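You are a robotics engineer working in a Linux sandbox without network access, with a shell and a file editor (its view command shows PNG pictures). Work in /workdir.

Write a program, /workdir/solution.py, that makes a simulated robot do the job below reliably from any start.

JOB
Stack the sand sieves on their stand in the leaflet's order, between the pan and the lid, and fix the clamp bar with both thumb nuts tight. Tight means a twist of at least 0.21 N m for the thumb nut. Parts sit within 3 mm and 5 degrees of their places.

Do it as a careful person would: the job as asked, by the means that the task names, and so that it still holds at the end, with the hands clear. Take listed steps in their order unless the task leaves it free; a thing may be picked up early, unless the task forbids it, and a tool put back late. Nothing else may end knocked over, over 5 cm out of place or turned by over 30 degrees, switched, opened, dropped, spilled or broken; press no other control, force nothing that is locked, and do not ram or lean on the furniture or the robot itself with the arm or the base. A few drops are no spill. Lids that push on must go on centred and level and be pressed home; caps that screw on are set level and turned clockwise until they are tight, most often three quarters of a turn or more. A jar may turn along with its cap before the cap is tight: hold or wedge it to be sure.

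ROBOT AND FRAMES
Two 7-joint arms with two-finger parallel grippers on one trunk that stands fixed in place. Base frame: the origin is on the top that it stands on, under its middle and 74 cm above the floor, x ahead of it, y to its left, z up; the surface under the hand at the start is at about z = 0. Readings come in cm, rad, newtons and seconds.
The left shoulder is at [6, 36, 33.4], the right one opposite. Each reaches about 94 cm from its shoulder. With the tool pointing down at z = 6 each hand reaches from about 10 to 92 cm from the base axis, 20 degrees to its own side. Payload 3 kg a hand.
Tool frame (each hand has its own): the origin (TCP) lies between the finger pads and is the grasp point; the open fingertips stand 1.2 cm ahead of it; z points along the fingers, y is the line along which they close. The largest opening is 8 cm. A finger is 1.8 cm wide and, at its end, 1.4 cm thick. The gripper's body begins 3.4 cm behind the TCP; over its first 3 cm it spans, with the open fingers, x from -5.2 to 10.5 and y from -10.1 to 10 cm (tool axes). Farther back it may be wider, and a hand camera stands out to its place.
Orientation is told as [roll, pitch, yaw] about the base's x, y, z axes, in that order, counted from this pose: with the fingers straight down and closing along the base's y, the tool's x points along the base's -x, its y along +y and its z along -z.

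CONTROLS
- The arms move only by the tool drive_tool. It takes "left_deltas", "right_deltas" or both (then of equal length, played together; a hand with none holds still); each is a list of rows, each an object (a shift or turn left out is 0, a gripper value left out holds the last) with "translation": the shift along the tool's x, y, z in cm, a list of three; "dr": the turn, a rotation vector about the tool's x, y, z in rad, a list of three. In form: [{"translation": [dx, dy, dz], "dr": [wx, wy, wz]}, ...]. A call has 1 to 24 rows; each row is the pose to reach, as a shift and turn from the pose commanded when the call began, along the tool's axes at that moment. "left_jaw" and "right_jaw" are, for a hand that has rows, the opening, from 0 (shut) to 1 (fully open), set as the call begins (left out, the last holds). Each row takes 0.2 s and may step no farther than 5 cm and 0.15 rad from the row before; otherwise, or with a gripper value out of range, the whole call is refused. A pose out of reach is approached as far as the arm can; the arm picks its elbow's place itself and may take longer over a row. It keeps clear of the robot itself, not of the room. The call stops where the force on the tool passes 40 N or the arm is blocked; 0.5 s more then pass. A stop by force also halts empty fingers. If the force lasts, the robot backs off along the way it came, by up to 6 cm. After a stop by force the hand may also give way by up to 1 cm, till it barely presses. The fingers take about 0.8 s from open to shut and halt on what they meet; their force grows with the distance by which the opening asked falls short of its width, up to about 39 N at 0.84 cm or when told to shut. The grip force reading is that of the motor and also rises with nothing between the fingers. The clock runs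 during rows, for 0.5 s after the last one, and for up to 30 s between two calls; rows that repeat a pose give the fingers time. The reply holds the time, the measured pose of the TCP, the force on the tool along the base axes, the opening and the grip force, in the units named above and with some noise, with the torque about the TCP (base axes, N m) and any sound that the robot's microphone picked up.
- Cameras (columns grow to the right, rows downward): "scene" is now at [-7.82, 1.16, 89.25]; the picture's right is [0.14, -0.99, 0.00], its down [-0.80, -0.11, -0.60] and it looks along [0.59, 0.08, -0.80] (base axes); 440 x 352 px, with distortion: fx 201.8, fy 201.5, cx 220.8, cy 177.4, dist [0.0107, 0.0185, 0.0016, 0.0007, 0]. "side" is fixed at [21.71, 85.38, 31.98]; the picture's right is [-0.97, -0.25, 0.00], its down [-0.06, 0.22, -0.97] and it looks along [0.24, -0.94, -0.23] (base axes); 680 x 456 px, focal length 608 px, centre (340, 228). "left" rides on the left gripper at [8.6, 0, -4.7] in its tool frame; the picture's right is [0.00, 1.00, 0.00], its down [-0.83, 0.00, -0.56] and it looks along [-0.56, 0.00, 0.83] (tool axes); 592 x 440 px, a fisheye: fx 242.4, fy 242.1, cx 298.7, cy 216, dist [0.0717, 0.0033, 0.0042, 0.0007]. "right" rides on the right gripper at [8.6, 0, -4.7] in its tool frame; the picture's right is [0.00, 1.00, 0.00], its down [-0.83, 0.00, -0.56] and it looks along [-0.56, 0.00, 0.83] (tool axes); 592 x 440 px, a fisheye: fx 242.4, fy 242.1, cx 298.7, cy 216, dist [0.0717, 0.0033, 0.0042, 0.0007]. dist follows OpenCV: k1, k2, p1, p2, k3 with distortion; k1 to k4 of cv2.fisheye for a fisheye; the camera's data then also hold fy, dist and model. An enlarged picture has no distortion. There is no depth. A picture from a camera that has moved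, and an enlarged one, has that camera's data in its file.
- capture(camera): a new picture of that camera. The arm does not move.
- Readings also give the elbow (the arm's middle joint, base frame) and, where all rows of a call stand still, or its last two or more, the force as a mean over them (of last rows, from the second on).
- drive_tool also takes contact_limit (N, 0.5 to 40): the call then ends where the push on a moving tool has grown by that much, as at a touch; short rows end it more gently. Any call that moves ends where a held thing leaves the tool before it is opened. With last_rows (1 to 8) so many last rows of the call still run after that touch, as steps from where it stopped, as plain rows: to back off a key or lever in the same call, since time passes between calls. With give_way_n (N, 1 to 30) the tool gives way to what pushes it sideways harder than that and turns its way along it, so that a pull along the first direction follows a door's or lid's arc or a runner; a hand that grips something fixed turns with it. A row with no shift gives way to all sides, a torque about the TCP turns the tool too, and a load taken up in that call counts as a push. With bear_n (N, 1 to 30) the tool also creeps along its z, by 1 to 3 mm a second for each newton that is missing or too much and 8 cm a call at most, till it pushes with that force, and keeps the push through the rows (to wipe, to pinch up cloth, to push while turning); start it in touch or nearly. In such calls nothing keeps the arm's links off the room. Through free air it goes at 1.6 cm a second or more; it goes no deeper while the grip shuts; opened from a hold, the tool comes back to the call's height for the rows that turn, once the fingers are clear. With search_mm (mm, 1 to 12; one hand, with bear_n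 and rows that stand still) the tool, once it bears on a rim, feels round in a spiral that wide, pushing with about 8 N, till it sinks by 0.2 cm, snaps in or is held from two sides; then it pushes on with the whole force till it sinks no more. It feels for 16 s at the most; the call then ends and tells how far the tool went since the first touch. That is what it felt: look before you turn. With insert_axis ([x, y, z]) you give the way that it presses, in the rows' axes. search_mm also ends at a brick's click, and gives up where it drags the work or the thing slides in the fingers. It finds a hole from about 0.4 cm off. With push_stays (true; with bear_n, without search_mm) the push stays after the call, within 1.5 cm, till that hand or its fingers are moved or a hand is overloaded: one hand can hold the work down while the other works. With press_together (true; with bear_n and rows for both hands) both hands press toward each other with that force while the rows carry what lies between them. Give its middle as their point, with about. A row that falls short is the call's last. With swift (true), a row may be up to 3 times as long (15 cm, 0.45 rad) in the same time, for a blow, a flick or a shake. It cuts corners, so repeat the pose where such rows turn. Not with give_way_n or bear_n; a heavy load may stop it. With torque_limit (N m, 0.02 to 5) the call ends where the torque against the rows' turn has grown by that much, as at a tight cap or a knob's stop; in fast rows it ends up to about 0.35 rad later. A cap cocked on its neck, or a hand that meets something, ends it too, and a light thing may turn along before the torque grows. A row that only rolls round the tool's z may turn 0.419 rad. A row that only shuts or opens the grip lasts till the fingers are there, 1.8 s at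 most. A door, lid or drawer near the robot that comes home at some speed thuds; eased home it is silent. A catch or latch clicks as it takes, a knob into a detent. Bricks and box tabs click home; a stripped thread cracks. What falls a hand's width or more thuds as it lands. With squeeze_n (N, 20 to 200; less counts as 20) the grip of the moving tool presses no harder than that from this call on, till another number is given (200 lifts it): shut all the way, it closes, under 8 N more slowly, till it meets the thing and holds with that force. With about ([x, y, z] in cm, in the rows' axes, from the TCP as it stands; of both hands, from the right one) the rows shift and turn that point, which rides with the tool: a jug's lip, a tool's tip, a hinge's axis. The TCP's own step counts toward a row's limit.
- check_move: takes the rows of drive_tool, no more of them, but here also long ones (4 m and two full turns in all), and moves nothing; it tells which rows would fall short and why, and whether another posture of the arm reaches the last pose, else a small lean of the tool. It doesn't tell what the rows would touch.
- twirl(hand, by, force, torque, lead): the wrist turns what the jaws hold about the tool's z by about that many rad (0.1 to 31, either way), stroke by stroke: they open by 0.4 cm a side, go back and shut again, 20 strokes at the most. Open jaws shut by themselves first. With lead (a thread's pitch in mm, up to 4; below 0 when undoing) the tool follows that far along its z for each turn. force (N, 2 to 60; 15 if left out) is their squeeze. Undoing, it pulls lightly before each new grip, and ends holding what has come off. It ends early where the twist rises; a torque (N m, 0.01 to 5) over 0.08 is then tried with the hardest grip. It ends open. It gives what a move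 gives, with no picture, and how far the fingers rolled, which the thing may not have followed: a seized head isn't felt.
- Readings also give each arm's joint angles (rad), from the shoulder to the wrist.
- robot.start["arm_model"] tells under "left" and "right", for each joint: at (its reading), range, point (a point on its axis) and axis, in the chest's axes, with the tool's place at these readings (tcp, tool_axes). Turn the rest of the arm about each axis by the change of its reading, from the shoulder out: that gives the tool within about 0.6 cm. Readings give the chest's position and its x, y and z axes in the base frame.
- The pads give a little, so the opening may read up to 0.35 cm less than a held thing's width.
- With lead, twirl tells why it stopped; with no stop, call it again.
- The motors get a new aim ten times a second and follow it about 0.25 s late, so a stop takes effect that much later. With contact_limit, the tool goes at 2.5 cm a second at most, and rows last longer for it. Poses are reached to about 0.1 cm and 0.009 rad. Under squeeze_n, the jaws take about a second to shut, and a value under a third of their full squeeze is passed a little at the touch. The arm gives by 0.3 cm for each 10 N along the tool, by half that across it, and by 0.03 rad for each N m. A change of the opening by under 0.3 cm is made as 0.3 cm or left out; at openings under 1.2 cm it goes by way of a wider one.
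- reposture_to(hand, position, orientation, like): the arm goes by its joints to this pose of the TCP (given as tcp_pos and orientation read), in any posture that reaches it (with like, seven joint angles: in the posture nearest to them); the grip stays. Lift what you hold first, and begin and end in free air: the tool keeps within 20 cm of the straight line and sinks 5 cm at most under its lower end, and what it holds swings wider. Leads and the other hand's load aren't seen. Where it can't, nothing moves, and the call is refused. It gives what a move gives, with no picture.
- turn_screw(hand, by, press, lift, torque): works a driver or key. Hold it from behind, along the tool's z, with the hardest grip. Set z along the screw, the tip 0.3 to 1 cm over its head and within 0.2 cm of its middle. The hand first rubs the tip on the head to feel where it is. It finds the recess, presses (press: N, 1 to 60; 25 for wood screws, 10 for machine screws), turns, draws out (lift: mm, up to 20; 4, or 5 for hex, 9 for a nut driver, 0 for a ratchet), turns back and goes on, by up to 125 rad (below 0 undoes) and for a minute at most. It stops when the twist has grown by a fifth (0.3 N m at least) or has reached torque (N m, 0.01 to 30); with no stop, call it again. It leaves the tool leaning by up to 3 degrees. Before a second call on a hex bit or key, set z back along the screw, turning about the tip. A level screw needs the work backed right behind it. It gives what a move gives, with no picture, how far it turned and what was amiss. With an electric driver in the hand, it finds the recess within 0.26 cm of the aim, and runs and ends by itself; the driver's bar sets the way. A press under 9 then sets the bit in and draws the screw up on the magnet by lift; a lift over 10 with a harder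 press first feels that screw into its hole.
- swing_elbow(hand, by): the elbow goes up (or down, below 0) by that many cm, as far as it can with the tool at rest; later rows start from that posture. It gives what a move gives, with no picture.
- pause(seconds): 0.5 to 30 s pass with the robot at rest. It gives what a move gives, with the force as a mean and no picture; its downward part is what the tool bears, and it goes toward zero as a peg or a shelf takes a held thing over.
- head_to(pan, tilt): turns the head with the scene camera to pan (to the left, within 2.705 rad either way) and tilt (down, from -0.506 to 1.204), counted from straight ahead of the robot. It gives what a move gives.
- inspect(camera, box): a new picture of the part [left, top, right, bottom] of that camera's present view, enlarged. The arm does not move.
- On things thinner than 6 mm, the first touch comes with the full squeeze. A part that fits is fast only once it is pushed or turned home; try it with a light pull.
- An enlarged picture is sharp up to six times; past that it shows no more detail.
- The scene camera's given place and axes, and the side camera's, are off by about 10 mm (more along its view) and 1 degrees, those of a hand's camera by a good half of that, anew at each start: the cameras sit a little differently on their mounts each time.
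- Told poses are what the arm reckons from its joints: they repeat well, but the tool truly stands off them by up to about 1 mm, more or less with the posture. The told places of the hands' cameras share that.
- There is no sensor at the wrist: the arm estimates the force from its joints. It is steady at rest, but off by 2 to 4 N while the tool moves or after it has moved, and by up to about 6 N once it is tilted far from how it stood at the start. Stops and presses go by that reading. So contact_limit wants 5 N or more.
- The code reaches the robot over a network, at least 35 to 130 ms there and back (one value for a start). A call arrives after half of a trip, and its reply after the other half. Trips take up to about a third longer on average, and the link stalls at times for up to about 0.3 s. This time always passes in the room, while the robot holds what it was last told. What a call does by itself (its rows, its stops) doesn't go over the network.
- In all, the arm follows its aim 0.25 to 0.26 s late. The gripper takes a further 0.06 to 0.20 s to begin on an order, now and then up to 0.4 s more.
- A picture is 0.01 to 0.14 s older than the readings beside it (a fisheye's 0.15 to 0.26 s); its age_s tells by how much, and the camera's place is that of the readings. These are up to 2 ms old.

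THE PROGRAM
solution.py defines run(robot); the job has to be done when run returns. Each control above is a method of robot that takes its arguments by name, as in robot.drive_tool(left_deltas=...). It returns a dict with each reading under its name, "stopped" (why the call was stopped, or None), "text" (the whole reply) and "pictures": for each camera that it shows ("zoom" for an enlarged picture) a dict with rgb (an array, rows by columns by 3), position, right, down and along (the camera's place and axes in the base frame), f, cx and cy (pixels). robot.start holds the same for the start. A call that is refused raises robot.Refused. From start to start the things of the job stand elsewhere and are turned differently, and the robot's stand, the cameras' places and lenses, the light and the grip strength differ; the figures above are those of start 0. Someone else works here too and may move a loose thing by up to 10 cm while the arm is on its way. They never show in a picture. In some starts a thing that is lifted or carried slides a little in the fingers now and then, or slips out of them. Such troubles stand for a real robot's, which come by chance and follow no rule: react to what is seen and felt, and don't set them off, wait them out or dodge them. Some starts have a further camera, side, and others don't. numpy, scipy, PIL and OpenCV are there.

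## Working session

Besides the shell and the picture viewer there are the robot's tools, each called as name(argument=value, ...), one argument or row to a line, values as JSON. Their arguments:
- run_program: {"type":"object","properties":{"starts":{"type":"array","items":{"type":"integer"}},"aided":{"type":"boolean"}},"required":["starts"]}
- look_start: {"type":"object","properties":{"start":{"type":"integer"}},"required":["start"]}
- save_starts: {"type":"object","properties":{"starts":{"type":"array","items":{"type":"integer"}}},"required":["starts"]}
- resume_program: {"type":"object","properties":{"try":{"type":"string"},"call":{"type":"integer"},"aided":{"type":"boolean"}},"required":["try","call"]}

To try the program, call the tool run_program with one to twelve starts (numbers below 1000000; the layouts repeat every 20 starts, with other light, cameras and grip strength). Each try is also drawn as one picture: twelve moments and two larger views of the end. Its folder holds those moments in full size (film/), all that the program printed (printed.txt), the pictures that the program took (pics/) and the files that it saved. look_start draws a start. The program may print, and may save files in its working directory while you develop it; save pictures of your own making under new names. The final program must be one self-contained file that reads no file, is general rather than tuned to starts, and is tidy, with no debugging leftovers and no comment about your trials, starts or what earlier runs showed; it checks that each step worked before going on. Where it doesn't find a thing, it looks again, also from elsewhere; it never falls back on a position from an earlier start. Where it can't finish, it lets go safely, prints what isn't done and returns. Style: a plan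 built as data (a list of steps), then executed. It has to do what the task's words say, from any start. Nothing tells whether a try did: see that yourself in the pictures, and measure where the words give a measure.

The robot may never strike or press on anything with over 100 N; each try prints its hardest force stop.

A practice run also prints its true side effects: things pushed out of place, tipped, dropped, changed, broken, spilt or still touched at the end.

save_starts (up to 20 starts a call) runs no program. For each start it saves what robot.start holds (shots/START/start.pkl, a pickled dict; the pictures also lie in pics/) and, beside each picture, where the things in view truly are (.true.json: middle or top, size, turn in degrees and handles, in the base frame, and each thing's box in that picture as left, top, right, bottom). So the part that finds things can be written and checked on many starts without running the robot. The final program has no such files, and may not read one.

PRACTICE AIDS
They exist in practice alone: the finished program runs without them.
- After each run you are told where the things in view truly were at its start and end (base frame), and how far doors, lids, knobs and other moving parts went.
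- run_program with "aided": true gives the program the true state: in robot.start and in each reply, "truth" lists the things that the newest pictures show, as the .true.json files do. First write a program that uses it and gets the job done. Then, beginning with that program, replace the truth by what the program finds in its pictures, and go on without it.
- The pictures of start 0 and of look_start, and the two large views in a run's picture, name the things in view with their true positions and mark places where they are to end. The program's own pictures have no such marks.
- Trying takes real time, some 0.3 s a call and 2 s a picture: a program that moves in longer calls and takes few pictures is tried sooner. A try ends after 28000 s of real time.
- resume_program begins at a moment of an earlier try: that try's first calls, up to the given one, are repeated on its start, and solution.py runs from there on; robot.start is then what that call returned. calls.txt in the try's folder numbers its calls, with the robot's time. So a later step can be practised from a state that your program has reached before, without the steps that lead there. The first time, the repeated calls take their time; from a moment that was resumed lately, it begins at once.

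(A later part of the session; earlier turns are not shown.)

```bash
cd /workdir && cat src/d_motion.py src/e_arm.py
```

```text
# ---------------------------------------------------------------- planning the arms' moves

HAND_SPHERES = np.array([(0, y, -6.5, 3.0) for y in (-7.2, -3.6, 0, 3.6, 7.2)]
                        + [(8.6, 0, -5.4, 2.2), (5.5, 0, -6.0, 2.2), (-3.2, 0, -7.0, 2.0), (0, 0, -12.5, 4.8),
                           (0, -4.2, -0.3, 1.5), (0, 4.2, -0.3, 1.5)])
COLUMN_RADIUS, COLUMN_TOP, MAST_RADIUS = 10.0, 30.0, 8.0


def turns(axis, angles):
    """The rotation matrices about one axis by an array of angles."""
    skew, angles = np.cross(np.eye(3), axis), np.asarray(angles)[..., None, None]
    return np.eye(3) + np.sin(angles) * skew + (1 - np.cos(angles)) * (skew @ skew)


def angle_about(axis, start, end):
    along = (start @ axis) * (end @ axis)
    return np.arctan2(np.cross(start, end) @ axis, np.sum(start * end, -1) - along)


def two_turns(outer, inner, start, end):
    """The two pairs of angles about crossing axes that take start to end; NaN where there are none."""
    cosine, normal = outer @ inner, np.cross(outer, inner)
    u = (end @ outer - cosine * (start @ inner)) / (1 - cosine ** 2)
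    v = (start @ inner - cosine * (end @ outer)) / (1 - cosine ** 2)
    rest = (np.sum(start * start, -1) - u * u - v * v - 2 * u * v * cosine) / (normal @ normal)
    rest = np.sqrt(np.where(rest >= 0, rest, np.nan))
    halfway = [u[:, None] * outer + v[:, None] * inner + side * rest[:, None] * normal for side in (1, -1)]
    return [(angle_about(outer, middle, end), angle_about(inner, start, middle)) for middle in halfway]


class Chain:
    """The joints of an arm. Its methods take arrays of postures, seven angles each."""

    def __init__(self, model, chest):
        self.rest = np.array(model["at"])
        self.low, self.high = np.array(model["range"]).T
        self.points = carry(chest, model["point"])
        self.axes = np.array([unit(chest[:3, :3] @ axis) for axis in model["axis"]])
        self.rest_tool = chest @ pose(model["tcp"], np.array(model["tool_axes"]).T)
        self.shoulder, self.elbow, self.wrist = self.points[[0, 3, 4]]
        forearm = self.axes[4] * (self.axes[4] @ (self.elbow - self.wrist))
        self.arm_spheres = [(2, (self.shoulder + self.points[2]) / 2, 7.5), (2, self.points[2], 7.0),
                            *[(3, self.wrist + share * forearm, 7.0) for share in (1, 0.66, 0.33, 0)],
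                            (6, carry(self.rest_tool, [0, 0, -21]), 5.5)]

    def links(self, joints):
        """How each link has moved from where it was at rest."""
        moved = [np.eye(4)]
        for k in range(7):
            step = np.zeros((*np.shape(joints)[:-1], 4, 4))
            step[..., :3, :3], step[..., 3, 3] = turns(self.axes[k], joints[..., k] - self.rest[k]), 1
            step[..., :3, 3] = self.points[k] - step[..., :3, :3] @ self.points[k]
            moved.append(moved[-1] @ step)
        return moved[1:]

    def tool(self, joints):
        return self.links(joints)[6] @ self.rest_tool

    def spheres(self, joints, load=()):
        """Centres and radii of spheres that fill the arm, the hand and its load."""
        links = self.links(joints)
        spheres = self.arm_spheres + [(6, carry(self.rest_tool, s[:3]), s[3]) for s in [*HAND_SPHERES, *load]]
        centres = [links[k][..., :3, :3] @ centre + links[k][..., :3, 3] for k, centre, _ in spheres]
        return np.stack(centres, -2), np.array([radius for _, _, radius in spheres])

    def postures(self, target):
        """Postures that put the tool at the target, over the whole range of the last joint."""
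        axes, last = self.axes, np.arange(self.low[6], self.high[6], 0.02)
        moved = target @ np.linalg.inv(self.rest_tool)
        hand = moved[:3, :3] @ turns(axes[6], self.rest[6] - last)
        inward = self.shoulder - carry(moved, self.points[6]) - hand @ (self.wrist - self.points[6])
        lower, upper = self.wrist - self.elbow, self.shoulder - self.elbow
        cosine = (lower @ lower + upper @ upper - np.sum(inward ** 2, 1)) / np.sqrt(4 * (lower @ lower) * (upper @ upper))
        bend = angle_about(axes[3], lower, upper)
        fourth = bend - np.sign(bend) * np.arccos(np.where(np.abs(cosine) <= 1, cosine, np.nan))
        found = []
        for fifth, sixth in two_turns(axes[4], axes[5], np.einsum("nji,nj->ni", hand, inward),
                                      turns(axes[3], -fourth) @ upper - lower):
            upper_arm = hand @ turns(axes[5], -sixth) @ turns(axes[4], -fifth) @ turns(axes[3], -fourth)
            for first, second in two_turns(axes[0], axes[1], np.tile(axes[2], (len(last), 1)), upper_arm @ axes[2]):
                third = angle_about(axes[2], axes[1],
                                    turns(axes[1], -second) @ turns(axes[0], -first) @ upper_arm @ axes[1])
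                found.append(self.rest + np.c_[first, second, third, fourth, fifth, sixth, last - self.rest[6]])
        middle = (self.low + self.high) / 2
        found = middle + wrap(np.vstack(found) - middle)
        return found[self.margin(found) > 0]

    def margin(self, joints):
        return np.minimum(joints - self.low, self.high - joints).min(-1)


def gap_to_post(centres, middle, radius, top):
    aside, above = np.linalg.norm(centres[..., :2] - middle[:2], axis=-1) - radius, centres[..., 2] - top
    return np.where((aside > 0) & (above > 0), np.hypot(aside, above), np.maximum(aside, above))


@dataclass
class Room:
    """What an arm has to keep clear of. The floor stays high until the things on the table are known."""
    floor: float = LEAFLET_TOP + 1
    stand: np.ndarray = None
    leaflet: np.ndarray = None
    other_arm: tuple = None

    def clearance(self, chain, joints, load=()):
        centres, radii = chain.spheres(joints, load)
        own_column = gap_to_post(centres, chain.shoulder, COLUMN_RADIUS, COLUMN_TOP)
        own_column[..., :4] = np.inf
        gaps = [centres[..., 2] - self.floor, own_column + 1.0,
                gap_to_post(centres, np.zeros(2), MAST_RADIUS, 100),
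                gap_to_post(centres, chain.shoulder * [1, -1, 1], COLUMN_RADIUS + 5, COLUMN_TOP + 12),
                70 - np.abs(centres[..., 1]), 78 - centres[..., 0]]
        if self.stand is not None:
            gaps += [gap_to_post(centres, carry(self.stand, [x, 0, 0]), radius, STUD_TOP)
                     for x, radius in ((-ROD_OFFSET, ROD_RADIUS), (0, PAN.radius), (ROD_OFFSET, ROD_RADIUS))]
        if self.leaflet is not None:
            behind, aside, up = np.moveaxis(carry(np.linalg.inv(self.leaflet), centres), -1, 0)
            front = up * np.sin(LEAFLET_LEAN) - behind * np.cos(LEAFLET_LEAN)
            faces = np.maximum(front, up - LEAFLET_TOP), np.abs(aside) - LEAFLET_HALF
            gaps.append(np.hypot(*np.maximum(faces, 0)) + np.minimum(np.maximum(*faces), 0))
        if self.other_arm is not None:
            gaps += [np.linalg.norm(centres - centre, axis=-1) - radius - 1 for centre, radius in zip(*self.other_arm)]
        return (np.min(gaps, 0) - radii).min(-1)


def plan_posture(chain, room, start, way, load=()):
    """The best posture at the first pose of a way along which the tool is then driven, and its cost.

    Only the first pose has to keep above the floor; a way that ends on the stand may enter it.
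    """
    first = joints = chain.postures(way[0])
    if not len(first):
        return None, np.inf
    ease = np.minimum((chain.margin(first) - 0.05) / 0.2, (room.clearance(chain, first, load) - 0.5) / 3)
    on_stand = room.stand is not None and apart(way[-1], room.stand) < ROD_OFFSET + 1
    close = replace(room, floor=-10, stand=None if on_stand else room.stand)
    for target in way[1:]:
        following = chain.postures(target)
        if not len(following):
            return None, np.inf
        change = np.abs(joints[:, None] - following).max(2)
        joints = following[change.argmin(1)]
        ease = np.min([ease, (chain.margin(joints) - 0.05) / 0.2, (close.clearance(chain, joints) - 0.5) / 3,
                       np.where(change.min(1) < 0.9, 1, -1)], 0)
    awkward = first[:, :5] ** 2 @ [0.05, 0.15, 0.05, 0, 0.05]
    costs = np.where(ease > 0, 1 - np.sqrt(np.clip(ease, 0, 1)) + awkward + 0.03 * np.abs(first - start).sum(1), np.inf)
    return first[costs.argmin()], costs.min()


def plan_route(chain, room, start, goal, load, random):
    """Postures to pass through on a clear way from start to goal, or None."""
    ends = room.clearance(chain, np.array([start, goal]), load)
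    shares = np.linspace(0, 1, 12)[:, None]
    wanted = np.interp(np.arange(36), [0, 6, 29, 35], [min(ends[0], 3), 3, 3, min(ends[1], 3)])

    def judge(vias):
        stops = np.concatenate([np.broadcast_to(start, vias[:, :1].shape), vias,
                                np.broadcast_to(goal, vias[:, :1].shape)], 1)
        path = np.concatenate([stops[:, [k]] * (1 - shares) + stops[:, [k + 1]] * shares for k in range(3)], 1)
        gaps, tool = room.clearance(chain, path, load), chain.tool(path)
        sunk = tool[:, [0, -1], 2, 3].min(1, keepdims=True) - tool[..., 2, 3]
        travel = np.linalg.norm(np.diff(tool[..., :3, 3], axis=1), axis=2).sum(1)
        costs = (np.sum(np.maximum(wanted - gaps, 0) ** 2 + np.maximum(sunk - 1, 0) ** 2, 1) + 0.03 * travel
                 + 0.3 * np.sum(np.diff(stops, axis=1) ** 2, (1, 2)) + 2 * (1 + tool[..., 2, 2]).mean(1))
        return costs, (gaps - wanted).min(1), gaps.min(1)

    straight = np.linspace(start, goal, 4)[1:-1]
    if judge(straight[None])[1][0] > -0.7:
        return [goal]
    for first_spread in (0.3, 0.5, 0.8):
        middle, spread = straight, first_spread
        for _ in range(14):
            tries = np.clip(middle + spread * random.normal(size=(120, 2, 7)), chain.low + 0.07, chain.high - 0.07)
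            best = tries[np.argsort(judge(tries)[0])[:16]]
            middle, spread = best.mean(0), 0.4 * spread + 0.7 * best.std(0)
        if judge(best[:1])[2][0] > min(ends.min() - 0.3, 1.5):
            return [*best[0], goal]
    return None


# ---------------------------------------------------------------- the arms


class Arm:
    """An arm with its hand camera. aim is the pose last commanded, tool the one last read."""

    def __init__(self, robot, side):
        start = robot.start
        self.robot, self.side, self.sign = robot, side, 1 if side == "left" else -1
        self.chain = Chain(start["arm_model"][side], pose(start["chest position"], np.array(start["chest axes"]).T))
        self.read(start)
        self.aim, self.first_tool, self.lens = self.tool, self.tool, View(start["pictures"][side])
        self.mount = np.zeros(6)
        self.held = None
        self.way_out = []
        self.parked = self.at_rest = False

    def read(self, reply):
        def reading(name):
            return np.array(reply[f"{self.side}_{name}"])

        axes = Rotation.from_euler("xyz", reading("orientation")).as_matrix() @ FINGERS_DOWN
        self.tool, self.joints = pose(reading("tcp_pos"), axes), reading("joint angles")
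        self.opening, self.force = float(reading("opening")), reading("force")
        return reply

    def rows_to(self, target, step=3.0):
        shift, twist = carry(np.linalg.inv(self.aim), target[:3, 3]), turn_between(self.aim, target)
        count = int(np.clip(np.ceil(max(np.linalg.norm(shift) / step, np.linalg.norm(twist) / 0.12)), 1, 24))
        return {f"{self.side}_deltas": [{"translation": (shift * k / count).tolist(), "dr": (twist * k / count).tolist()}
                                        for k in range(1, count + 1)]}

    def can_drive(self, target):
        return "fall short" not in self.robot.check_move(**self.rows_to(target))["text"]

    def drive(self, target, step=3.0, **options):
        """Moves the tool straight to the target. Tells why it stopped early, if it did."""
        reply = self.read(self.robot.drive_tool(**self.rows_to(target, step), **options))
        self.parked = self.at_rest = False
        if "out of reach" in reply["text"] and np.linalg.norm((self.tool - target)[:3, 3]) > 0.3:
            self.aim = self.tool
            raise Trouble(f"the {self.side} arm fell short of {target[:3, 3].round(1)}")
        self.aim = self.tool if reply["stopped"] else target
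        return reply["stopped"]

    def glide(self, target, limit=10):
        """Moves the tool straight to the target, where nothing should be in the way."""
        stopped = self.drive(target, contact_limit=limit)
        if stopped:
            raise Trouble(f"the {self.side} hand stopped at {self.tool[:3, 3].round(1)}: {stopped}")

    def set_jaws(self, width, rows=4):
        still = [{"translation": [0, 0, 0]}] * rows
        self.read(self.robot.drive_tool(**{f"{self.side}_deltas": still, f"{self.side}_jaw": min(width / 8, 1.0)}))

    def press(self, force, **options):
        still = [{"translation": [0, 0, 0]}] * 3
        reply = self.read(self.robot.drive_tool(**{f"{self.side}_deltas": still}, bear_n=force, **options))
        self.aim, self.at_rest = self.tool, False
        return reply

    def swing(self, joints, target=None, halvings=3):
        """Goes by the joints to a posture, in halves where the tool's path bows or the whole move is refused."""
        path = self.chain.tool(np.linspace(self.joints, joints, 9))[:, :3, 3]
        bow = np.linalg.norm(path - np.linspace(path[0], path[-1], 9), axis=1).max()
        target = self.chain.tool(joints) if target is None else target
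        orientation = Rotation.from_matrix(target[:3, :3] @ FINGERS_DOWN).as_euler("xyz")
        reply = None
        if bow < 12 and path[:, 2].min() > path[[0, -1], 2].min() - 3:
            with suppress(self.robot.Refused):
                reply = self.read(self.robot.reposture_to(hand=self.side, position=target[:3, 3].tolist(),
                                                          orientation=orientation.tolist(), like=joints.tolist()))
        if reply is None and not halvings:
            raise NoRoute(f"the {self.side} arm can't go by its joints to {target[:3, 3].round(1)}")
        if reply is None:
            self.swing((self.joints + joints) / 2, None, halvings - 1)
            return self.swing(joints, target, halvings - 1)
        self.parked = self.at_rest = False
        self.aim = self.tool if reply["stopped"] else target
        if reply["stopped"]:
            raise Trouble(f"the {self.side} arm stopped at {self.tool[:3, 3].round(1)}: {reply['stopped']}")

    def load(self):
        """Spheres in the tool's frame that fill the part that is held."""
        return self.held.kind.spheres() if self.held else ()

    def posts(self):
        """The fingers, as upright cylinders that hide what is behind them."""
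        tips = carry(self.tool, [[0, side * (self.opening / 2 + 0.9), 1.2] for side in (-1, 1)])
        return [(x, y, 1.2, z, z + 5) for x, y, z in tips]

    def look(self, middle=None, radius=None):
        """The camera's whole view, or an enlarged one of level circles round one or more points."""
        if not self.at_rest:
            self.read(self.robot.pause(seconds=0.5))
            self.at_rest = True
        if middle is None:
            return View(self.robot.capture(camera=self.side)["pictures"][self.side], self.mount)
        outline = np.vstack([circle(radius, z, count=16)[:, :3] + point
                             for z in (-0.5, 0.5) for point in np.atleast_2d(middle)])
        pixels = self.lens.remount(self.mount).project(carry(self.first_tool @ np.linalg.inv(self.tool), outline))
        corner = np.clip(pixels.min(0), 0, self.lens.size - 40)
        box = [*corner, *np.clip(pixels.max(0), corner + 40, self.lens.size)]
        reply = self.robot.inspect(camera=self.side, box=[int(value) for value in box])
        return View(reply["pictures"]["zoom"], self.mount)


def calibrate(views, stands):
    """The camera's mount that makes views of the stand agree, the stand's pose and the share of edges that match.

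    stands holds the stand's pose as each view alone shows it.
    """
    first = at_height(stands[0], 0)

    def solved(values):
        for view in views:
            view.remount(values[:6])
        return nudged(first, [values[6], values[7], values[8], 0, 0, values[9]])

    def traces_at(places, reach):
        return [EdgeTrace(view, STAND_EDGES, place, GREY, reach, hiding(rod_posts(place)))
                for view, place in zip(views, places)]

    def misses(values):
        stand = solved(values)
        return np.concatenate([trace.misses(stand) for trace in traces])

    values, spread = np.zeros(10), np.array([0.8] * 3 + [0.02] * 3 + [3, 3, 0.05, 0.1])
    traces = traces_at(stands, 0.08)
    for tolerance in (20, 3, 0.7):
        values = settle(misses, values, spread, tolerance)
    traces = traces_at([solved(values)] * len(views), 0.08)
    values = settle(misses, values, spread, 0.7)
    stand = solved(values)
    return values[:6], stand, min(trace.agreement(stand) for trace in traces)
```

```bash
cd /workdir && cat src/f_job.py; cat dev/build.sh dev/logger.py dev/x1.py
```

```text
# ---------------------------------------------------------------- the job

TRAVEL_FLOOR = 3.8
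HOVER = 24.0
JAW_ROOM = 1.8
PASSING_ANGLES = np.radians([-28.5, 28.5, 151.5, 208.5])    # off the line of the rods, at which a hand fits between them
CALIBRATION_VIEWS = [(-100, 0, 0, 24), (-10, 12, 0, 30), (0, -2, 12, 27), (10, 0, 0, 33), (90, 0, 0, 24), (180, 0, 0, 24)]
LOOKOUTS = [(37, 28, 180), (36, 22, 0), (38, 4, 180), (40, 45, 180), (46, 30, 90)]


class Job:
    def __init__(self, robot):
        self.robot = robot
        self.left, self.right = self.arms = [Arm(robot, side) for side in ("left", "right")]
        self.room = Room()
        self.random = np.random.default_rng(0)
        self.order = None
        self.wanted = [PAN, *SIEVES.values(), LID, BAR, NUT, NUT]
        self.loose, self.stack = [], []

    # ---- getting about

    def other(self, arm):
        return self.right if arm is self.left else self.left

    def parking(self, arm):
        place = downward((36, 46 * arm.sign, 50), np.pi)
        return plan_posture(arm.chain, Room(), arm.chain.rest, [place])[0], place

    def plan_way(self, arm, way, load=None):
        """The posture in which to begin a way, and its cost, with the other arm parked."""
        other = self.other(arm)
        room = replace(self.room, other_arm=other.chain.spheres(self.parking(other)[0]))
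        return plan_posture(arm.chain, room, arm.joints, way, arm.load() if load is None else load)

    def back_out(self, arm):
        while arm.way_out:
            arm.drive(arm.way_out.pop())

    def swing_to(self, arm, joints, target):
        self.back_out(arm)
        other = self.other(arm)
        room = replace(self.room, other_arm=other.chain.spheres(other.joints, other.load()))
        for _ in range(3):
            route = plan_route(arm.chain, room, arm.joints, joints, arm.load(), self.random)
            if route:
                with suppress(NoRoute):
                    for via in route[:-1]:
                        arm.swing(via)
                    return arm.swing(joints, target)
        raise NoRoute(f"the {arm.side} arm found no clear route to {target[:3, 3].round(1)}")

    def park(self, arm):
        if not arm.parked:
            self.swing_to(arm, *self.parking(arm))
            arm.parked = True

    def travel(self, arm, joints, target):
        self.park(self.other(arm))
        self.swing_to(arm, joints, target)

    def visit(self, arm, target):
        """Takes the hand to a pose in free air; tells whether it got there."""
        joints, cost = self.plan_way(arm, [target])
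        try:
            if np.isfinite(cost):
                self.travel(arm, joints, target)
        except NoRoute:
            return False
        return np.isfinite(cost)

    def clear_hands(self):
        for arm in self.arms:
            arm.drive(at_height(arm.aim, max(arm.aim[2, 3], self.room.floor + 8)))
        for arm in self.arms:
            self.park(arm)

    # ---- finding things

    def stack_top(self):
        return self.stack[-1].pose[2, 3] if self.stack else STAND_TOP

    def search_stand(self, arm):
        for x, y, heading in [(38, 4, 180), (36, 0, 0), *LOOKOUTS]:
            if self.visit(arm, downward((x, y * arm.sign, 33), np.radians(heading))):
                stand, agreement = find_stand(arm.look(), (x - 4, y * arm.sign), 24, self.stack and self.stack_top())
                if agreement > 0.4:
                    stand, agreement = find_stand(arm.look(carry(stand, 2 * UP), 9), stand[:2, 3], 3,
                                                  self.stack and self.stack_top())
                if agreement > 0.6:
                    self.room.stand, self.room.floor = at_height(stand, 0), TRAVEL_FLOOR
                    return
        raise Trouble("the stand is nowhere to be seen")

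    def calibrate_camera(self, arm):
        """Finds how the hand's camera sits, from views of the stand all round and from aside."""
        if self.room.stand is None:
            self.search_stand(arm)
        middle = self.room.stand[:3, 3]
        inward = np.arctan2(*(arm.chain.shoulder - middle)[1::-1])
        views, stands = [], []
        for heading, nearer, aside, z in CALIBRATION_VIEWS:
            place = middle + turn(UP * inward) @ [nearer, -aside * arm.sign, z]
            if self.visit(arm, downward(place, inward + np.radians(heading) * arm.sign)):
                view = arm.look(middle + 2 * UP, 7.5).remount(np.zeros(6))
                stand, agreement = find_stand(view, middle[:2], 3)
                if agreement > 0.6:
                    views.append(view)
                    stands.append(stand)
        agreement = 0
        if len(views) >= 4:
            mount, stand, agreement = calibrate(views, stands)
        if agreement < 0.6:
            self.room.stand = None
            raise Trouble(f"the {arm.side} camera's views of the stand do not agree")
        arm.mount, self.room.stand = mount, stand

    def study_leaflet(self):
        arm = self.right
        for y in (-6, -22, 10):
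            facing = downward((40, y, 36), np.pi) @ pose(axes=turn([0, -0.6, 0]))
            if self.visit(arm, facing):
                view = arm.look()
                leaflet, score = find_leaflet(view)
                self.order = read_leaflet(view, leaflet) if score > 0.7 else None
                if self.order:
                    self.room.leaflet = leaflet
                    return
        raise Trouble("the leaflet could not be read")

    def may_lie_at(self, place):
        behind, aside, _ = carry(np.linalg.inv(self.room.leaflet), place[:3, 3])
        return apart(place, self.room.stand) > 4 and (behind < 0 or abs(aside) > LEAFLET_HALF)

    def look_closely(self, arm, part):
        """Measures a loose part anew; tells whether it still lies about where it was."""
        view = arm.look(part.outline(), part.kind.radius + 1.5)
        place = find_part(view, part.kind, part.pose, 1.5, arm.posts())
        if place is not None:
            part.pose = place
            if part.kind in SIEVES.values():
                heading, seen = label_heading(view, place)
                if seen or not part.label_seen:
                    part.pose, part.label_seen = level(place[:3, 3], heading - np.pi / 2), seen
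        return place is not None

    def survey(self, arm, kinds):
        """Notes the parts of these kinds that the camera shows from where it is."""
        whole = arm.look()
        middle = carry(arm.tool, [-3, 0, 0])[:2]
        for kind in dict.fromkeys(kinds):
            found = []
            for guess in candidates(whole, kind, middle, min(26, arm.tool[2, 3] + 6), kind.lying_top, 8):
                if len(found) < self.wanted.count(kind) and self.may_lie_at(guess) and looks_like(whole, kind, guess):
                    part = Part(kind, guess)
                    if self.look_closely(arm, part) and all(apart(part.pose, f.pose) > kind.radius for f in found):
                        found.append(part)
            earlier = [part for part in self.loose if part.kind is kind
                       and all(apart(part.pose, new.pose) > 2 for new in found)]
            self.loose = [part for part in self.loose if part.kind is not kind]
            self.loose += (found + earlier)[:self.wanted.count(kind)]

    def missing(self, kinds):
        return [kind for kind in kinds if sum(part.kind is kind for part in self.loose) < self.wanted.count(kind)]

    def search_parts(self, kinds, first_arm):
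        for x, y, heading in LOOKOUTS:
            for arm in (first_arm, self.other(first_arm)):
                if self.missing(kinds) and self.visit(arm, downward((x, y * arm.sign, 28), np.radians(heading) * arm.sign)):
                    self.survey(arm, self.missing(kinds))
        if self.missing(kinds):
            raise Trouble("not found: " + ", ".join(kind.name for kind in self.missing(kinds)))

    def find_parts(self):
        self.search_parts([PAN, LID, BAR, NUT], self.right)
        self.search_parts(list(SIEVES.values()), self.left)

    # ---- picking up

    def ways_to_grasp(self, arm, part):
        """Ways down to a loose part with room for the fingers, each with a cost."""
        kind, yaw = part.kind, yaw_of(part.pose)
        if kind is BAR:
            headings = [(yaw, 0), (yaw + np.pi, 0)]
        else:
            labelled = kind in SIEVES.values()
            headings = [(heading, 1.5 * labelled) for heading in np.radians(np.arange(0, 360, 20))]
            headings += [(yaw + angle, 0) for angle in PASSING_ANGLES if labelled]
        outward = (part.pose[:3, 3] - arm.chain.shoulder) * [1, 1, 0]
        for heading, cost in headings:
            grasp = downward(part.pose[:3, 3] - UP * kind.grip_depth, heading)
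            fingers = carry(grasp, [[0, side * (kind.grip_width + JAW_ROOM + 1.6) / 2, 0] for side in (-1, 1)])
            room = min([np.linalg.norm((other.outline()[:, None] - fingers)[..., :2], axis=2).min() - other.kind.radius
                        for other in self.loose if other is not part] + [3])
            if room < 1.2:
                continue
            cost += 0.2 * (3 - room)
            if np.linalg.norm(outward) < 21.5:
                gate = shifted(at_height(grasp, 7.7), 22.5 * unit(outward) - outward)
                yield [gate, at_height(grasp, 6.3), grasp], cost
            else:
                yield [at_height(grasp, 10.5), grasp], cost
                yield [at_height(grasp, 7.7), grasp], cost + 0.2

    def ways_to_seat(self, seat, kind):
        """The tool's ways down to where a part is to sit."""
        angles = {BAR: (0, np.pi), NUT: np.radians(np.arange(0, 360, 30))}.get(kind, PASSING_ANGLES)
        ends = [downward(seat[:3, 3] - UP * kind.grip_depth, yaw_of(seat) + angle) for angle in angles]
        return [[at_height(end, HOVER), end] for end in ends]

    def plan_grasp(self, kind, seat):
        """The arm, part, posture and way that serve best to fetch a part of this kind for its seat."""
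        options = []
        for arm in self.arms:
            seating = min(self.plan_way(arm, way, kind.spheres())[1] for way in self.ways_to_seat(seat, kind))
            for part in [part for part in self.loose if part.kind is kind and np.isfinite(seating)]:
                stretch = max(0, np.linalg.norm((part.pose[:3, 3] - arm.chain.shoulder)[:2]) - 45) / 20
                for way, cost in self.ways_to_grasp(arm, part):
                    joints, effort = self.plan_way(arm, way, kind.spheres())
                    options.append((seating + stretch + cost + effort, arm, part, joints, way))
        best = min(options, key=lambda option: option[0], default=[np.inf])
        if not np.isfinite(best[0]):
            raise Trouble(f"no hand can take the {kind.name} from where it lies to its place")
        return best[1:]

    def reach_over(self, kind, seat):
        """Brings a hand over a part of this kind and gives the arm, the part and the pose of the grasp."""
        for _ in range(6):
            if not any(part.kind is kind for part in self.loose):
                self.search_parts([kind], self.left if kind in SIEVES.values() else self.right)
            arm, part, joints, way = self.plan_grasp(kind, seat)
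            self.travel(arm, joints, way[0])
            arm.set_jaws(kind.grip_width + JAW_ROOM, 1)
            for before, above in zip(way, way[1:-1]):
                arm.way_out.append(before)
                arm.drive(above)
            planned = part.pose
            if not self.look_closely(arm, part):
                self.loose.remove(part)
                continue
            twist = wrap(yaw_of(part.pose) - yaw_of(planned), np.pi)
            grasp = downward(part.pose[:3, 3] - UP * kind.grip_depth, yaw_of(way[-1]) + twist)
            if apart(part.pose, planned) < 1.0 and abs(twist) < 0.2 and arm.can_drive(grasp):
                return arm, part, grasp
        raise Trouble(f"no hand got over the {kind.name}")

    def pick_up(self, kind, seat):
        arm, part, grasp = self.reach_over(kind, seat)
        above = at_height(grasp, arm.aim[2, 3])
        arm.drive(above)
        arm.way_out.append(above)
        arm.glide(grasp)
        arm.set_jaws(0, 5)
        if abs(arm.opening - kind.grip_width) > 0.5:
            raise Trouble(f"the fingers shut to {arm.opening} cm on the {kind.name}")
        self.loose.remove(part)
        arm.held, part.in_hand = part, np.linalg.inv(arm.tool) @ part.pose
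        self.back_out(arm)
        self.look_at_held(arm)
        return arm

    def look_at_held(self, arm, view=None):
        """Measures how the part sits in the fingers."""
        part = arm.held
        part.pose = arm.tool @ part.in_hand
        view = view or arm.look(part.outline(), part.kind.radius + 0.8)
        place = find_held(view, part.kind, arm.tool, part.in_hand, arm.posts())
        if place is None:
            raise Trouble(f"the {part.kind.name} is not seen in the fingers")
        part.pose, part.in_hand = place, np.linalg.inv(arm.tool) @ place

    # ---- stacking

    def look_at_stand(self, arm):
        guess = self.room.stand
        view = arm.look(carry(guess, 2 * UP), 7.5)
        stack = [(*guess[:2, 3], PAN.radius + 0.1, 0, self.stack_top())] if self.stack else []
        stand, agreement = fit_stand(view, guess, stack, 0, WIDE_REACHES)
        if agreement < 0.55:
            raise Trouble("the stand is not where it was")
        self.room.stand = stand

    def hover(self, arm, seat):
        """Brings the held part over its seat, facing as the leaflet shows it where it can."""
        part, options = arm.held, []
        for way in self.ways_to_seat(seat, part.kind):
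            joints, cost = self.plan_way(arm, way)
            askew = abs(wrap(yaw_of(way[-1] @ part.in_hand) - yaw_of(seat), np.pi))
            options.append((cost + 2 * askew * part.label_seen, joints, way[0]))
        _, joints, target = min(options, key=lambda option: option[0])
        self.travel(arm, joints, target)

    def aligned(self, arm, seat, lift):
        """The aim that puts the held part level and so far over the seat, allowing for how the arm lags its aim."""
        place = arm.tool @ arm.held.in_hand
        twist = np.cross(place[:3, 2], UP)
        if arm.held.kind is BAR:
            twist += UP * wrap(yaw_of(seat) - yaw_of(place), np.pi)
        shift = seat[:3, 3] + UP * lift - turn(twist) @ (place - arm.tool)[:3, 3] - arm.tool[:3, 3]
        return nudged(arm.aim, np.r_[shift, twist])

    def misfit(self, arm, seat):
        """The held part's offset from its seat."""
        return (arm.tool @ arm.held.in_hand - seat)[:3, 3]

    def home_in(self, arm, seat, lift):
        for _ in range(4):
            arm.glide(self.aligned(arm, seat, lift))
            say('   home', self.misfit(arm, seat), np.degrees(tilt_of(arm.tool @ arm.held.in_hand)))
            if np.linalg.norm(self.misfit(arm, seat)[:2]) < 0.04:
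                return

    def lower_onto(self, arm, seat):
        arm.drive(shifted(arm.aim, -UP * (self.misfit(arm, seat)[2] + 0.5)), step=0.2, contact_limit=8)
        say('   touch', self.misfit(arm, seat), arm.force)
        if self.misfit(arm, seat)[2] > 0.2:
            arm.press(10, search_mm=4)
            say('   search', self.misfit(arm, seat), arm.force)

    def stack_part(self, kind, off=0):
        seat = at_height(self.room.stand, self.stack_top() + kind.rise)
        arm = self.pick_up(kind, seat)
        part = arm.held
        self.hover(arm, seat)
        self.look_at_stand(arm)
        seat = at_height(self.room.stand, seat[2, 3])
        self.look_at_held(arm)
        arm.drive(self.aligned(arm, seat, part.pose[2, 3] - seat[2, 3]))
        arm.way_out.append(arm.aim)
        arm.glide(self.aligned(arm, seat, 4))
        below = self.stack[-1] if self.stack else None
        view = arm.look([seat[:3, 3] + 4 * UP, seat[:3, 3] - kind.rise * UP], 3.8)
        self.look_at_held(arm, view)
        posts = [*arm.posts(), *rod_posts(self.room.stand), (*part.pose[:2, 3], 2.85, part.pose[2, 3] - 2.8, part.pose[2, 3])]
        edges, tint, guess = (below.kind.fine_edges, below.kind.tint, below.pose) if below else (RING, GREY, self.room.stand)
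        spread = np.array([0.3, 0.3, 0.02, 0, 0, 0])
        rough = fit(view, below.kind.edges if below else RING, tint, guess, spread, WIDE_REACHES, hiding(posts))[0]
        place, agreement = fit(view, edges, tint, rough, spread, FINE_REACHES, hiding(posts))
        say('  inhand', part.in_hand[:3, 3], 'tilt %.1f' % np.degrees(tilt_of(part.pose)), 'below-guess', (place - guess)[:3, 3], agreement)
        if agreement > 0.5:
            seat = pose([*place[:2, 3], seat[2, 3]], seat[:3, :3])
        self.home_in(arm, shifted(seat, [off, 0, 0]), 1.2)
        self.lower_onto(arm, seat)
        part.pose = arm.tool @ part.in_hand
        arm.set_jaws(kind.grip_width + 1.2)
        arm.held = None
        arm.glide(shifted(arm.aim, 4 * UP))
        view = arm.look(part.pose[:3, 3], 4)
        place = find_part(view, kind, part.pose, 0.5, [*arm.posts(), *rod_posts(self.room.stand)])
        say('  after', None if place is None else ((place - seat)[:3, 3], place[2, 3], np.degrees(tilt_of(place))))
        part.pose = part.pose if place is None else level(place[:3, 3])
        self.stack.append(part)
        self.wanted.remove(kind)
        self.back_out(arm)


#!/bin/bash
cd /workdir; cat src/*.py "$@" > solution.py; python3 -m py_compile solution.py && wc -l solution.py
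import time, pickle, json
np.set_printoptions(precision=2,suppress=True,linewidth=220)
T0=time.time()
LOG=open('log.txt','w')
def log(*a): print('%.0f'%(time.time()-T0),*a,file=LOG,flush=True)
def say(*a): print('%.0f'%(time.time()-T0),*a); log('SAY',*a)
class Logged:
    def __init__(s,r): s.r=r; s.start=r.start; s.Refused=r.Refused; s.n=0; s.last=None
    def __getattr__(s,name):
        f=getattr(s.r,name)
        def call(**k):
            s.n+=1
            short={a:(np.round(v[-1].get('translation',[0]),2).tolist(),np.round(v[-1].get('dr',[0]),3).tolist(),len(v)) if a.endswith('deltas') else np.round(v,2).tolist() if isinstance(v,(list,float)) else v for a,v in k.items()}
            try: rep=f(**k)
            except s.Refused as e:
                s.n-=1; log(s.n,name,short,'REFUSED',e); raise
            side=k.get('hand') or ('left' if 'left_deltas' in k else 'right' if 'right_deltas' in k else None)
            odd=[l for l in rep['text'].split('\n') if not l.startswith(('left_','right_','chest','head','time'))]
            if 'truth' in rep: s.truth=rep['truth']
            extra=''
            if side and side+'_tcp_pos' in rep: extra='t%.1f p%s o%s q%s F%s T%s w%s'%(rep['time'],rep[side+'_tcp_pos'],rep[side+'_orientation'],np.array(rep[side+'_joint angles']),rep[side+'_force'],rep[side+'_ft_torque'],rep[side+'_opening'])
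            log(s.n,name,short,'->',extra,odd if name not in('inspect','capture') else '')
            return rep
        return call
def truth_of(j,name):
    t=getattr(j.robot,'truth',None) or j.robot.start.get('truth') or []
    t=t['things'] if isinstance(t,dict) else t
    return [(x['centre'],x['yaw'],x.get('tilt')) for x in t if name in x['name']]
def snap(j,tag):
    d=dict(room=(j.room.floor,j.room.stand,j.room.leaflet),order=j.order,wanted=[k.name for k in j.wanted],
           loose=[(p.kind.name,p.pose,p.label_seen) for p in j.loose],stack=[(p.kind.name,p.pose,p.label_seen) for p in j.stack],
           arms=[(a.mount,a.aim,a.parked,a.way_out,a.held and (a.held.kind.name,a.held.pose,a.held.label_seen,a.held.in_hand)) for a in j.arms],
           start={k:v for k,v in j.robot.start.items() if k!='truth'},call=j.robot.n)
    d['start']['pictures']={k:dict(v,rgb=v['rgb'][:0] if 0 else np.zeros_like(v['rgb'])) for k,v in d['start']['pictures'].items() if k in('left','right')}
    import gzip; pickle.dump(d,gzip.open(f'snap_{tag}.pkl.gz','wb')); log('SNAP',tag,'call',j.robot.n)
def restore(robot,path,call=None):
    import gzip; d=pickle.load(gzip.open(path)); now=robot.start; r=Logged(robot); r.start=d['start']; r.n=(call or d["call"])+1; j=Job(r)
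    K={k.name:k for k in j.wanted}
    j.room.floor,j.room.stand,j.room.leaflet=d['room']; j.order=d['order']; j.wanted=[K[n] for n in d['wanted']]
    j.loose=[Part(K[n],*a) for n,*a in d['loose']]; j.stack=[Part(K[n],*a) for n,*a in d['stack']]
    rep=robot.pause(seconds=0.5)
    for a,(m,aim,pk,wo,h) in zip(j.arms,d['arms']):
        a.read(rep); a.mount,a.aim,a.parked,a.way_out=m,aim,pk,wo; a.held=h and Part(K[h[0]],*h[1:])
    return j
def run(robot):
    j=Job(Logged(robot))
    j.clear_hands(); j.study_leaflet(); say(j.order,carry(j.room.leaflet,[9.65,0,0]),np.degrees(yaw_of(j.room.leaflet)))
    for a in (j.left,j.right):
        j.calibrate_camera(a); say(a.side,a.mount[:3],np.degrees(a.mount[3:]),j.room.stand[:3,3],np.degrees(yaw_of(j.room.stand)))
    j.find_parts()
    for p in j.loose: say(p.kind.name,p.pose[:3,3],np.degrees([yaw_of(p.pose),tilt_of(p.pose)]),p.label_seen)
    snap(j,'found')
    for k in [PAN]+[SIEVES[c] for c in j.order]+[LID]:
        say(k.name); j.stack_part(k); snap(j,k.name.split()[0])
```

```bash
cd /workdir && cat dev/x3.py dev/x4.py dev/x2.py dev/util.py dev/t_stud.py; ls runs; ls start0/pics
```

```text
def run(robot):
    j=restore(robot,'/workdir/runs/026_start0/snap_t2.pkl.gz'); arm=j.right; arm.held=None
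    arm.drive(arm.aim@pose(axes=turn([0,0,-2.4]))); arm.drive(arm.aim@pose(axes=turn([0,0,-2.4])))
    centre(j,arm); arm.look(); say([x for x in j.robot.truth['things'] if 'nut' in x['name']][-1] if isinstance(j.robot.truth,dict) else [x for x in j.robot.truth if 'nut' in x['name']])
    arm.set_jaws(0,5)
    for k in range(24):
        step=0.4 if k<5 else 0.1
        a=arm.aim@pose(axes=turn([0,0,step]))
        r=arm.read(arm.robot.drive_tool(right_deltas=[{'dr':[0,0,step]}]*3)); arm.aim=a
        y=''
        if k%3==2: arm.robot.capture(camera='scene'); y=yaws(j)
        say(k,'%.3f'%arm.joints[6],'lag %.3f'%turn_between(arm.tool,a)[2],r['right_ft_torque'],arm.force,y)
def tw(arm,**k):
    r=arm.read(arm.robot.twirl(hand=arm.side,**k)); arm.aim=arm.tool; arm.at_rest=False
    say('twirl',k,[l for l in r['text'].split('\n') if not l.startswith(('left_','right_','chest','head'))],arm.tool[:3,3],arm.force,arm.opening,arm.joints[6])
def seen(j,arm,z):
    g=level([*arm.tool[:2,3],z]); v=arm.look(g[:3,3],2.2)
    p,a=max((fit(v,NUT.fine_edges,NUT.tint,shifted(g,dz*UP),np.array([.3,.3,.5,.02,.02,0]),(0.4,0.25,*FINE_REACHES),hiding(arm.posts())) for dz in (-.4,-.2,0,.2,.4)),key=lambda m:m[1])
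    say('nut',p[:3,3],(np.linalg.inv(arm.tool)@p)[:3,3],np.degrees(tilt_of(p)),a); return p
def roll(arm,by,**k):
    n=int(np.ceil(abs(by)/0.3)); r=arm.read(arm.robot.drive_tool(**{arm.side+'_deltas':[{'dr':[0,0,by*(i+1)/n]} for i in range(n)]},**k)); arm.aim=arm.tool; arm.at_rest=False
    say('roll',by,arm.tool[:3,3],arm.force,r[arm.side+'_ft_torque'],arm.joints[6],[l for l in r['text'].split('\n') if not l.startswith(('left_','right_','chest','head','time'))])
def centre(j,arm):
    p=seen(j,arm,arm.tool[2,3])
    for _ in range(3):
        e=(p-arm.tool)[:3,3]
        if np.linalg.norm(e[:2])<0.04: break
        arm.drive(shifted(arm.aim,e))
    return p
def yaws(j):
    t=j.robot.truth; t=t['things'] if isinstance(t,dict) else t
    return [(x['name'][-5:],x['centre'],x['yaw']) for x in t if x['name'] in('sieve stand','thumb nut') and x['centre'][2]>5]
def run(robot):
    r=Logged(robot); r.start=dict(robot.start); print('arm_model' in r.start)
    r.start.update(START); rep=robot.pause(seconds=0.5); r.start.update({k:v for k,v in rep.items() if k!='pictures'})
    a=Arm(r,'right'); q0=a.joints.copy(); T=a.tool.copy()
    def go(tag,q,target=None):
        try: a.swing(np.array(q),target); print(tag,'ok',a.joints,a.tool[:3,3]); return True
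        except robot.Refused as e: print(tag,'refused',e); return False
    def back(): a.swing(q0,T)
    def tl(q):
        P=a.chain.tool(np.linspace(q0,q,21)); return 'tilt end %.2f max %.2f zmin %.1f'%(np.arccos(-P[-1,2,2]),np.arccos(-P[:,2,2].max()),P[:,2,3].min())
    for goal in ([-0.36, -0.3, 0.5, 2.52, 1.33, 0.6, -0.18],[-0.19, -0.37, 1.0, 2.83, 1.74, 0.06, 0.1]):
        if go('whole',goal): back()
        for q in np.linspace(q0,goal,7)[1:]:
            go(str(q)+tl(q),q)
        go('back',q0,T)
import json,glob,time,pickle,sys
import numpy as np, cv2
np.set_printoptions(precision=2,suppress=True,linewidth=200)
def src(*names):
    g={}
    exec(compile(''.join(open(f).read() for f in sorted(glob.glob('/workdir/src/*.py'))),'all','exec'),g); return g
def load(path):
    d=json.load(open(path.replace('.png','.json'))); d['rgb']=cv2.imread(path)[:,:,::-1].copy(); return d
def draw(v,pts,scale=1,im=None,col=(0,0,255)):
    if im is None: im=cv2.resize(np.clip(v.image,0,255).astype(np.uint8),None,fx=scale,fy=scale,interpolation=cv2.INTER_CUBIC)[:,:,::-1].copy()
    for p in v.project(pts):
        if np.all(abs(p)<5000): cv2.circle(im,tuple(int(x) for x in ((p*scale-0.5)*16)),12,col,-1,cv2.LINE_AA,4)
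    return im
def sheet(ims,cols,path):
    h=max(i.shape[0] for i in ims); w=max(i.shape[1] for i in ims)
    W=np.zeros((h*((len(ims)+cols-1)//cols),w*cols,3),np.uint8)
    for k,i in enumerate(ims): W[h*(k//cols):h*(k//cols)+i.shape[0],w*(k%cols):w*(k%cols)+i.shape[1]]=i
    cv2.imwrite(path,W)
import gzip
def snapof(path): return pickle.load(gzip.open(path))
CAM_IN_TOOL=None
def tool_of(g,v,start,side):
    lens=g['View'](start['pictures'][side]); 
    from scipy.spatial.transform import Rotation
    t0=g['pose'](start[side+'_tcp_pos'],Rotation.from_euler('xyz',start[side+'_orientation']).as_matrix()@g['FINGERS_DOWN'])
    return lens,t0
def overlay(g,v,edges,place,tint,hidden=None,reach=0.08):
    im=(255*(np.clip(v.image,0,255)/255)**0.6).astype(np.uint8)[:,:,::-1].copy()
    tr=g['EdgeTrace'](v,edges,place,tint,reach,hidden)
    draw(v,g['carry'](place,edges[:,:3]),im=im,col=(255,255,255))
    m=np.abs(tr.misses(place))
    for p,e in zip(tr.pixels,m): cv2.circle(im,tuple(int(x) for x in ((p-0.5)*16)),30,(0,255,0) if e<max(0.7,0.035*tr.scale) else (0,0,255),-1,cv2.LINE_AA,4)
    return im
sys=__import__('sys'); sys.path.insert(0,'dev')
from util import *
G=src(); globals().update(G)
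S=snapof('runs/021_start0/snap_bar.pkl.gz'); m=S['arms'][1][0]; stand=S['room'][1]
for f in ['021_start0/pics/%d_zoom'%n for n in (355,356,360,361,375,320)]+['021_start0/pics/354_right','022_start0/pics/395_zoom']:
    v=View(load(f'runs/{f}.png'),m)
    for side in (-1,1):
        g=carry(stand,[6*side,0,19.2])
        if not v.shows(v.project(g),20): continue
        t=time.time(); steps=np.arange(-5,6)*0.15
        fits=[fit(v,STUD_EDGES,GREY,level(g+[x,y,0]),np.array([.3,.3,0,0,0,0]),FINE_REACHES) for x,y in product(steps,steps)]
        out=[]
        for p,a in sorted(fits,key=lambda m:-m[1]):
            if all(apart(p,q)>0.06 for q,_ in out): out.append((p,a))
        def flat(p):
            c=v.colours(carry(p,np.vstack([circle(r,count=16)[:,:3] for r in(0.08,0.16,0.23)]))).mean(1); return c.std(),c.mean()
        print(f[-9:],side,'%.1fs'%(time.time()-t),' | '.join('%s a%.2f s%.1f m%.0f'%((p[:2,3]-g[:2]),a,*flat(p)) for p,a in out[:4]))
002_start1
003_start0
004_start0
005_start13
006_start13
007_start13
008_start0
008_start17
008_start9
009_start0
009_start1
010_start0
010_start1
011_start1
012_start0
013_start0
014_start0
015_start0
016_start0
017_start0
018_start0
019_start0
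020_start0
021_start0
022_start0
023_start0
024_start0
025_start0
026_start0
027_start0
000_left.json
000_left.png
000_right.json
000_right.png
000_scene.json
000_scene.png
000_side.json
000_side.png
```

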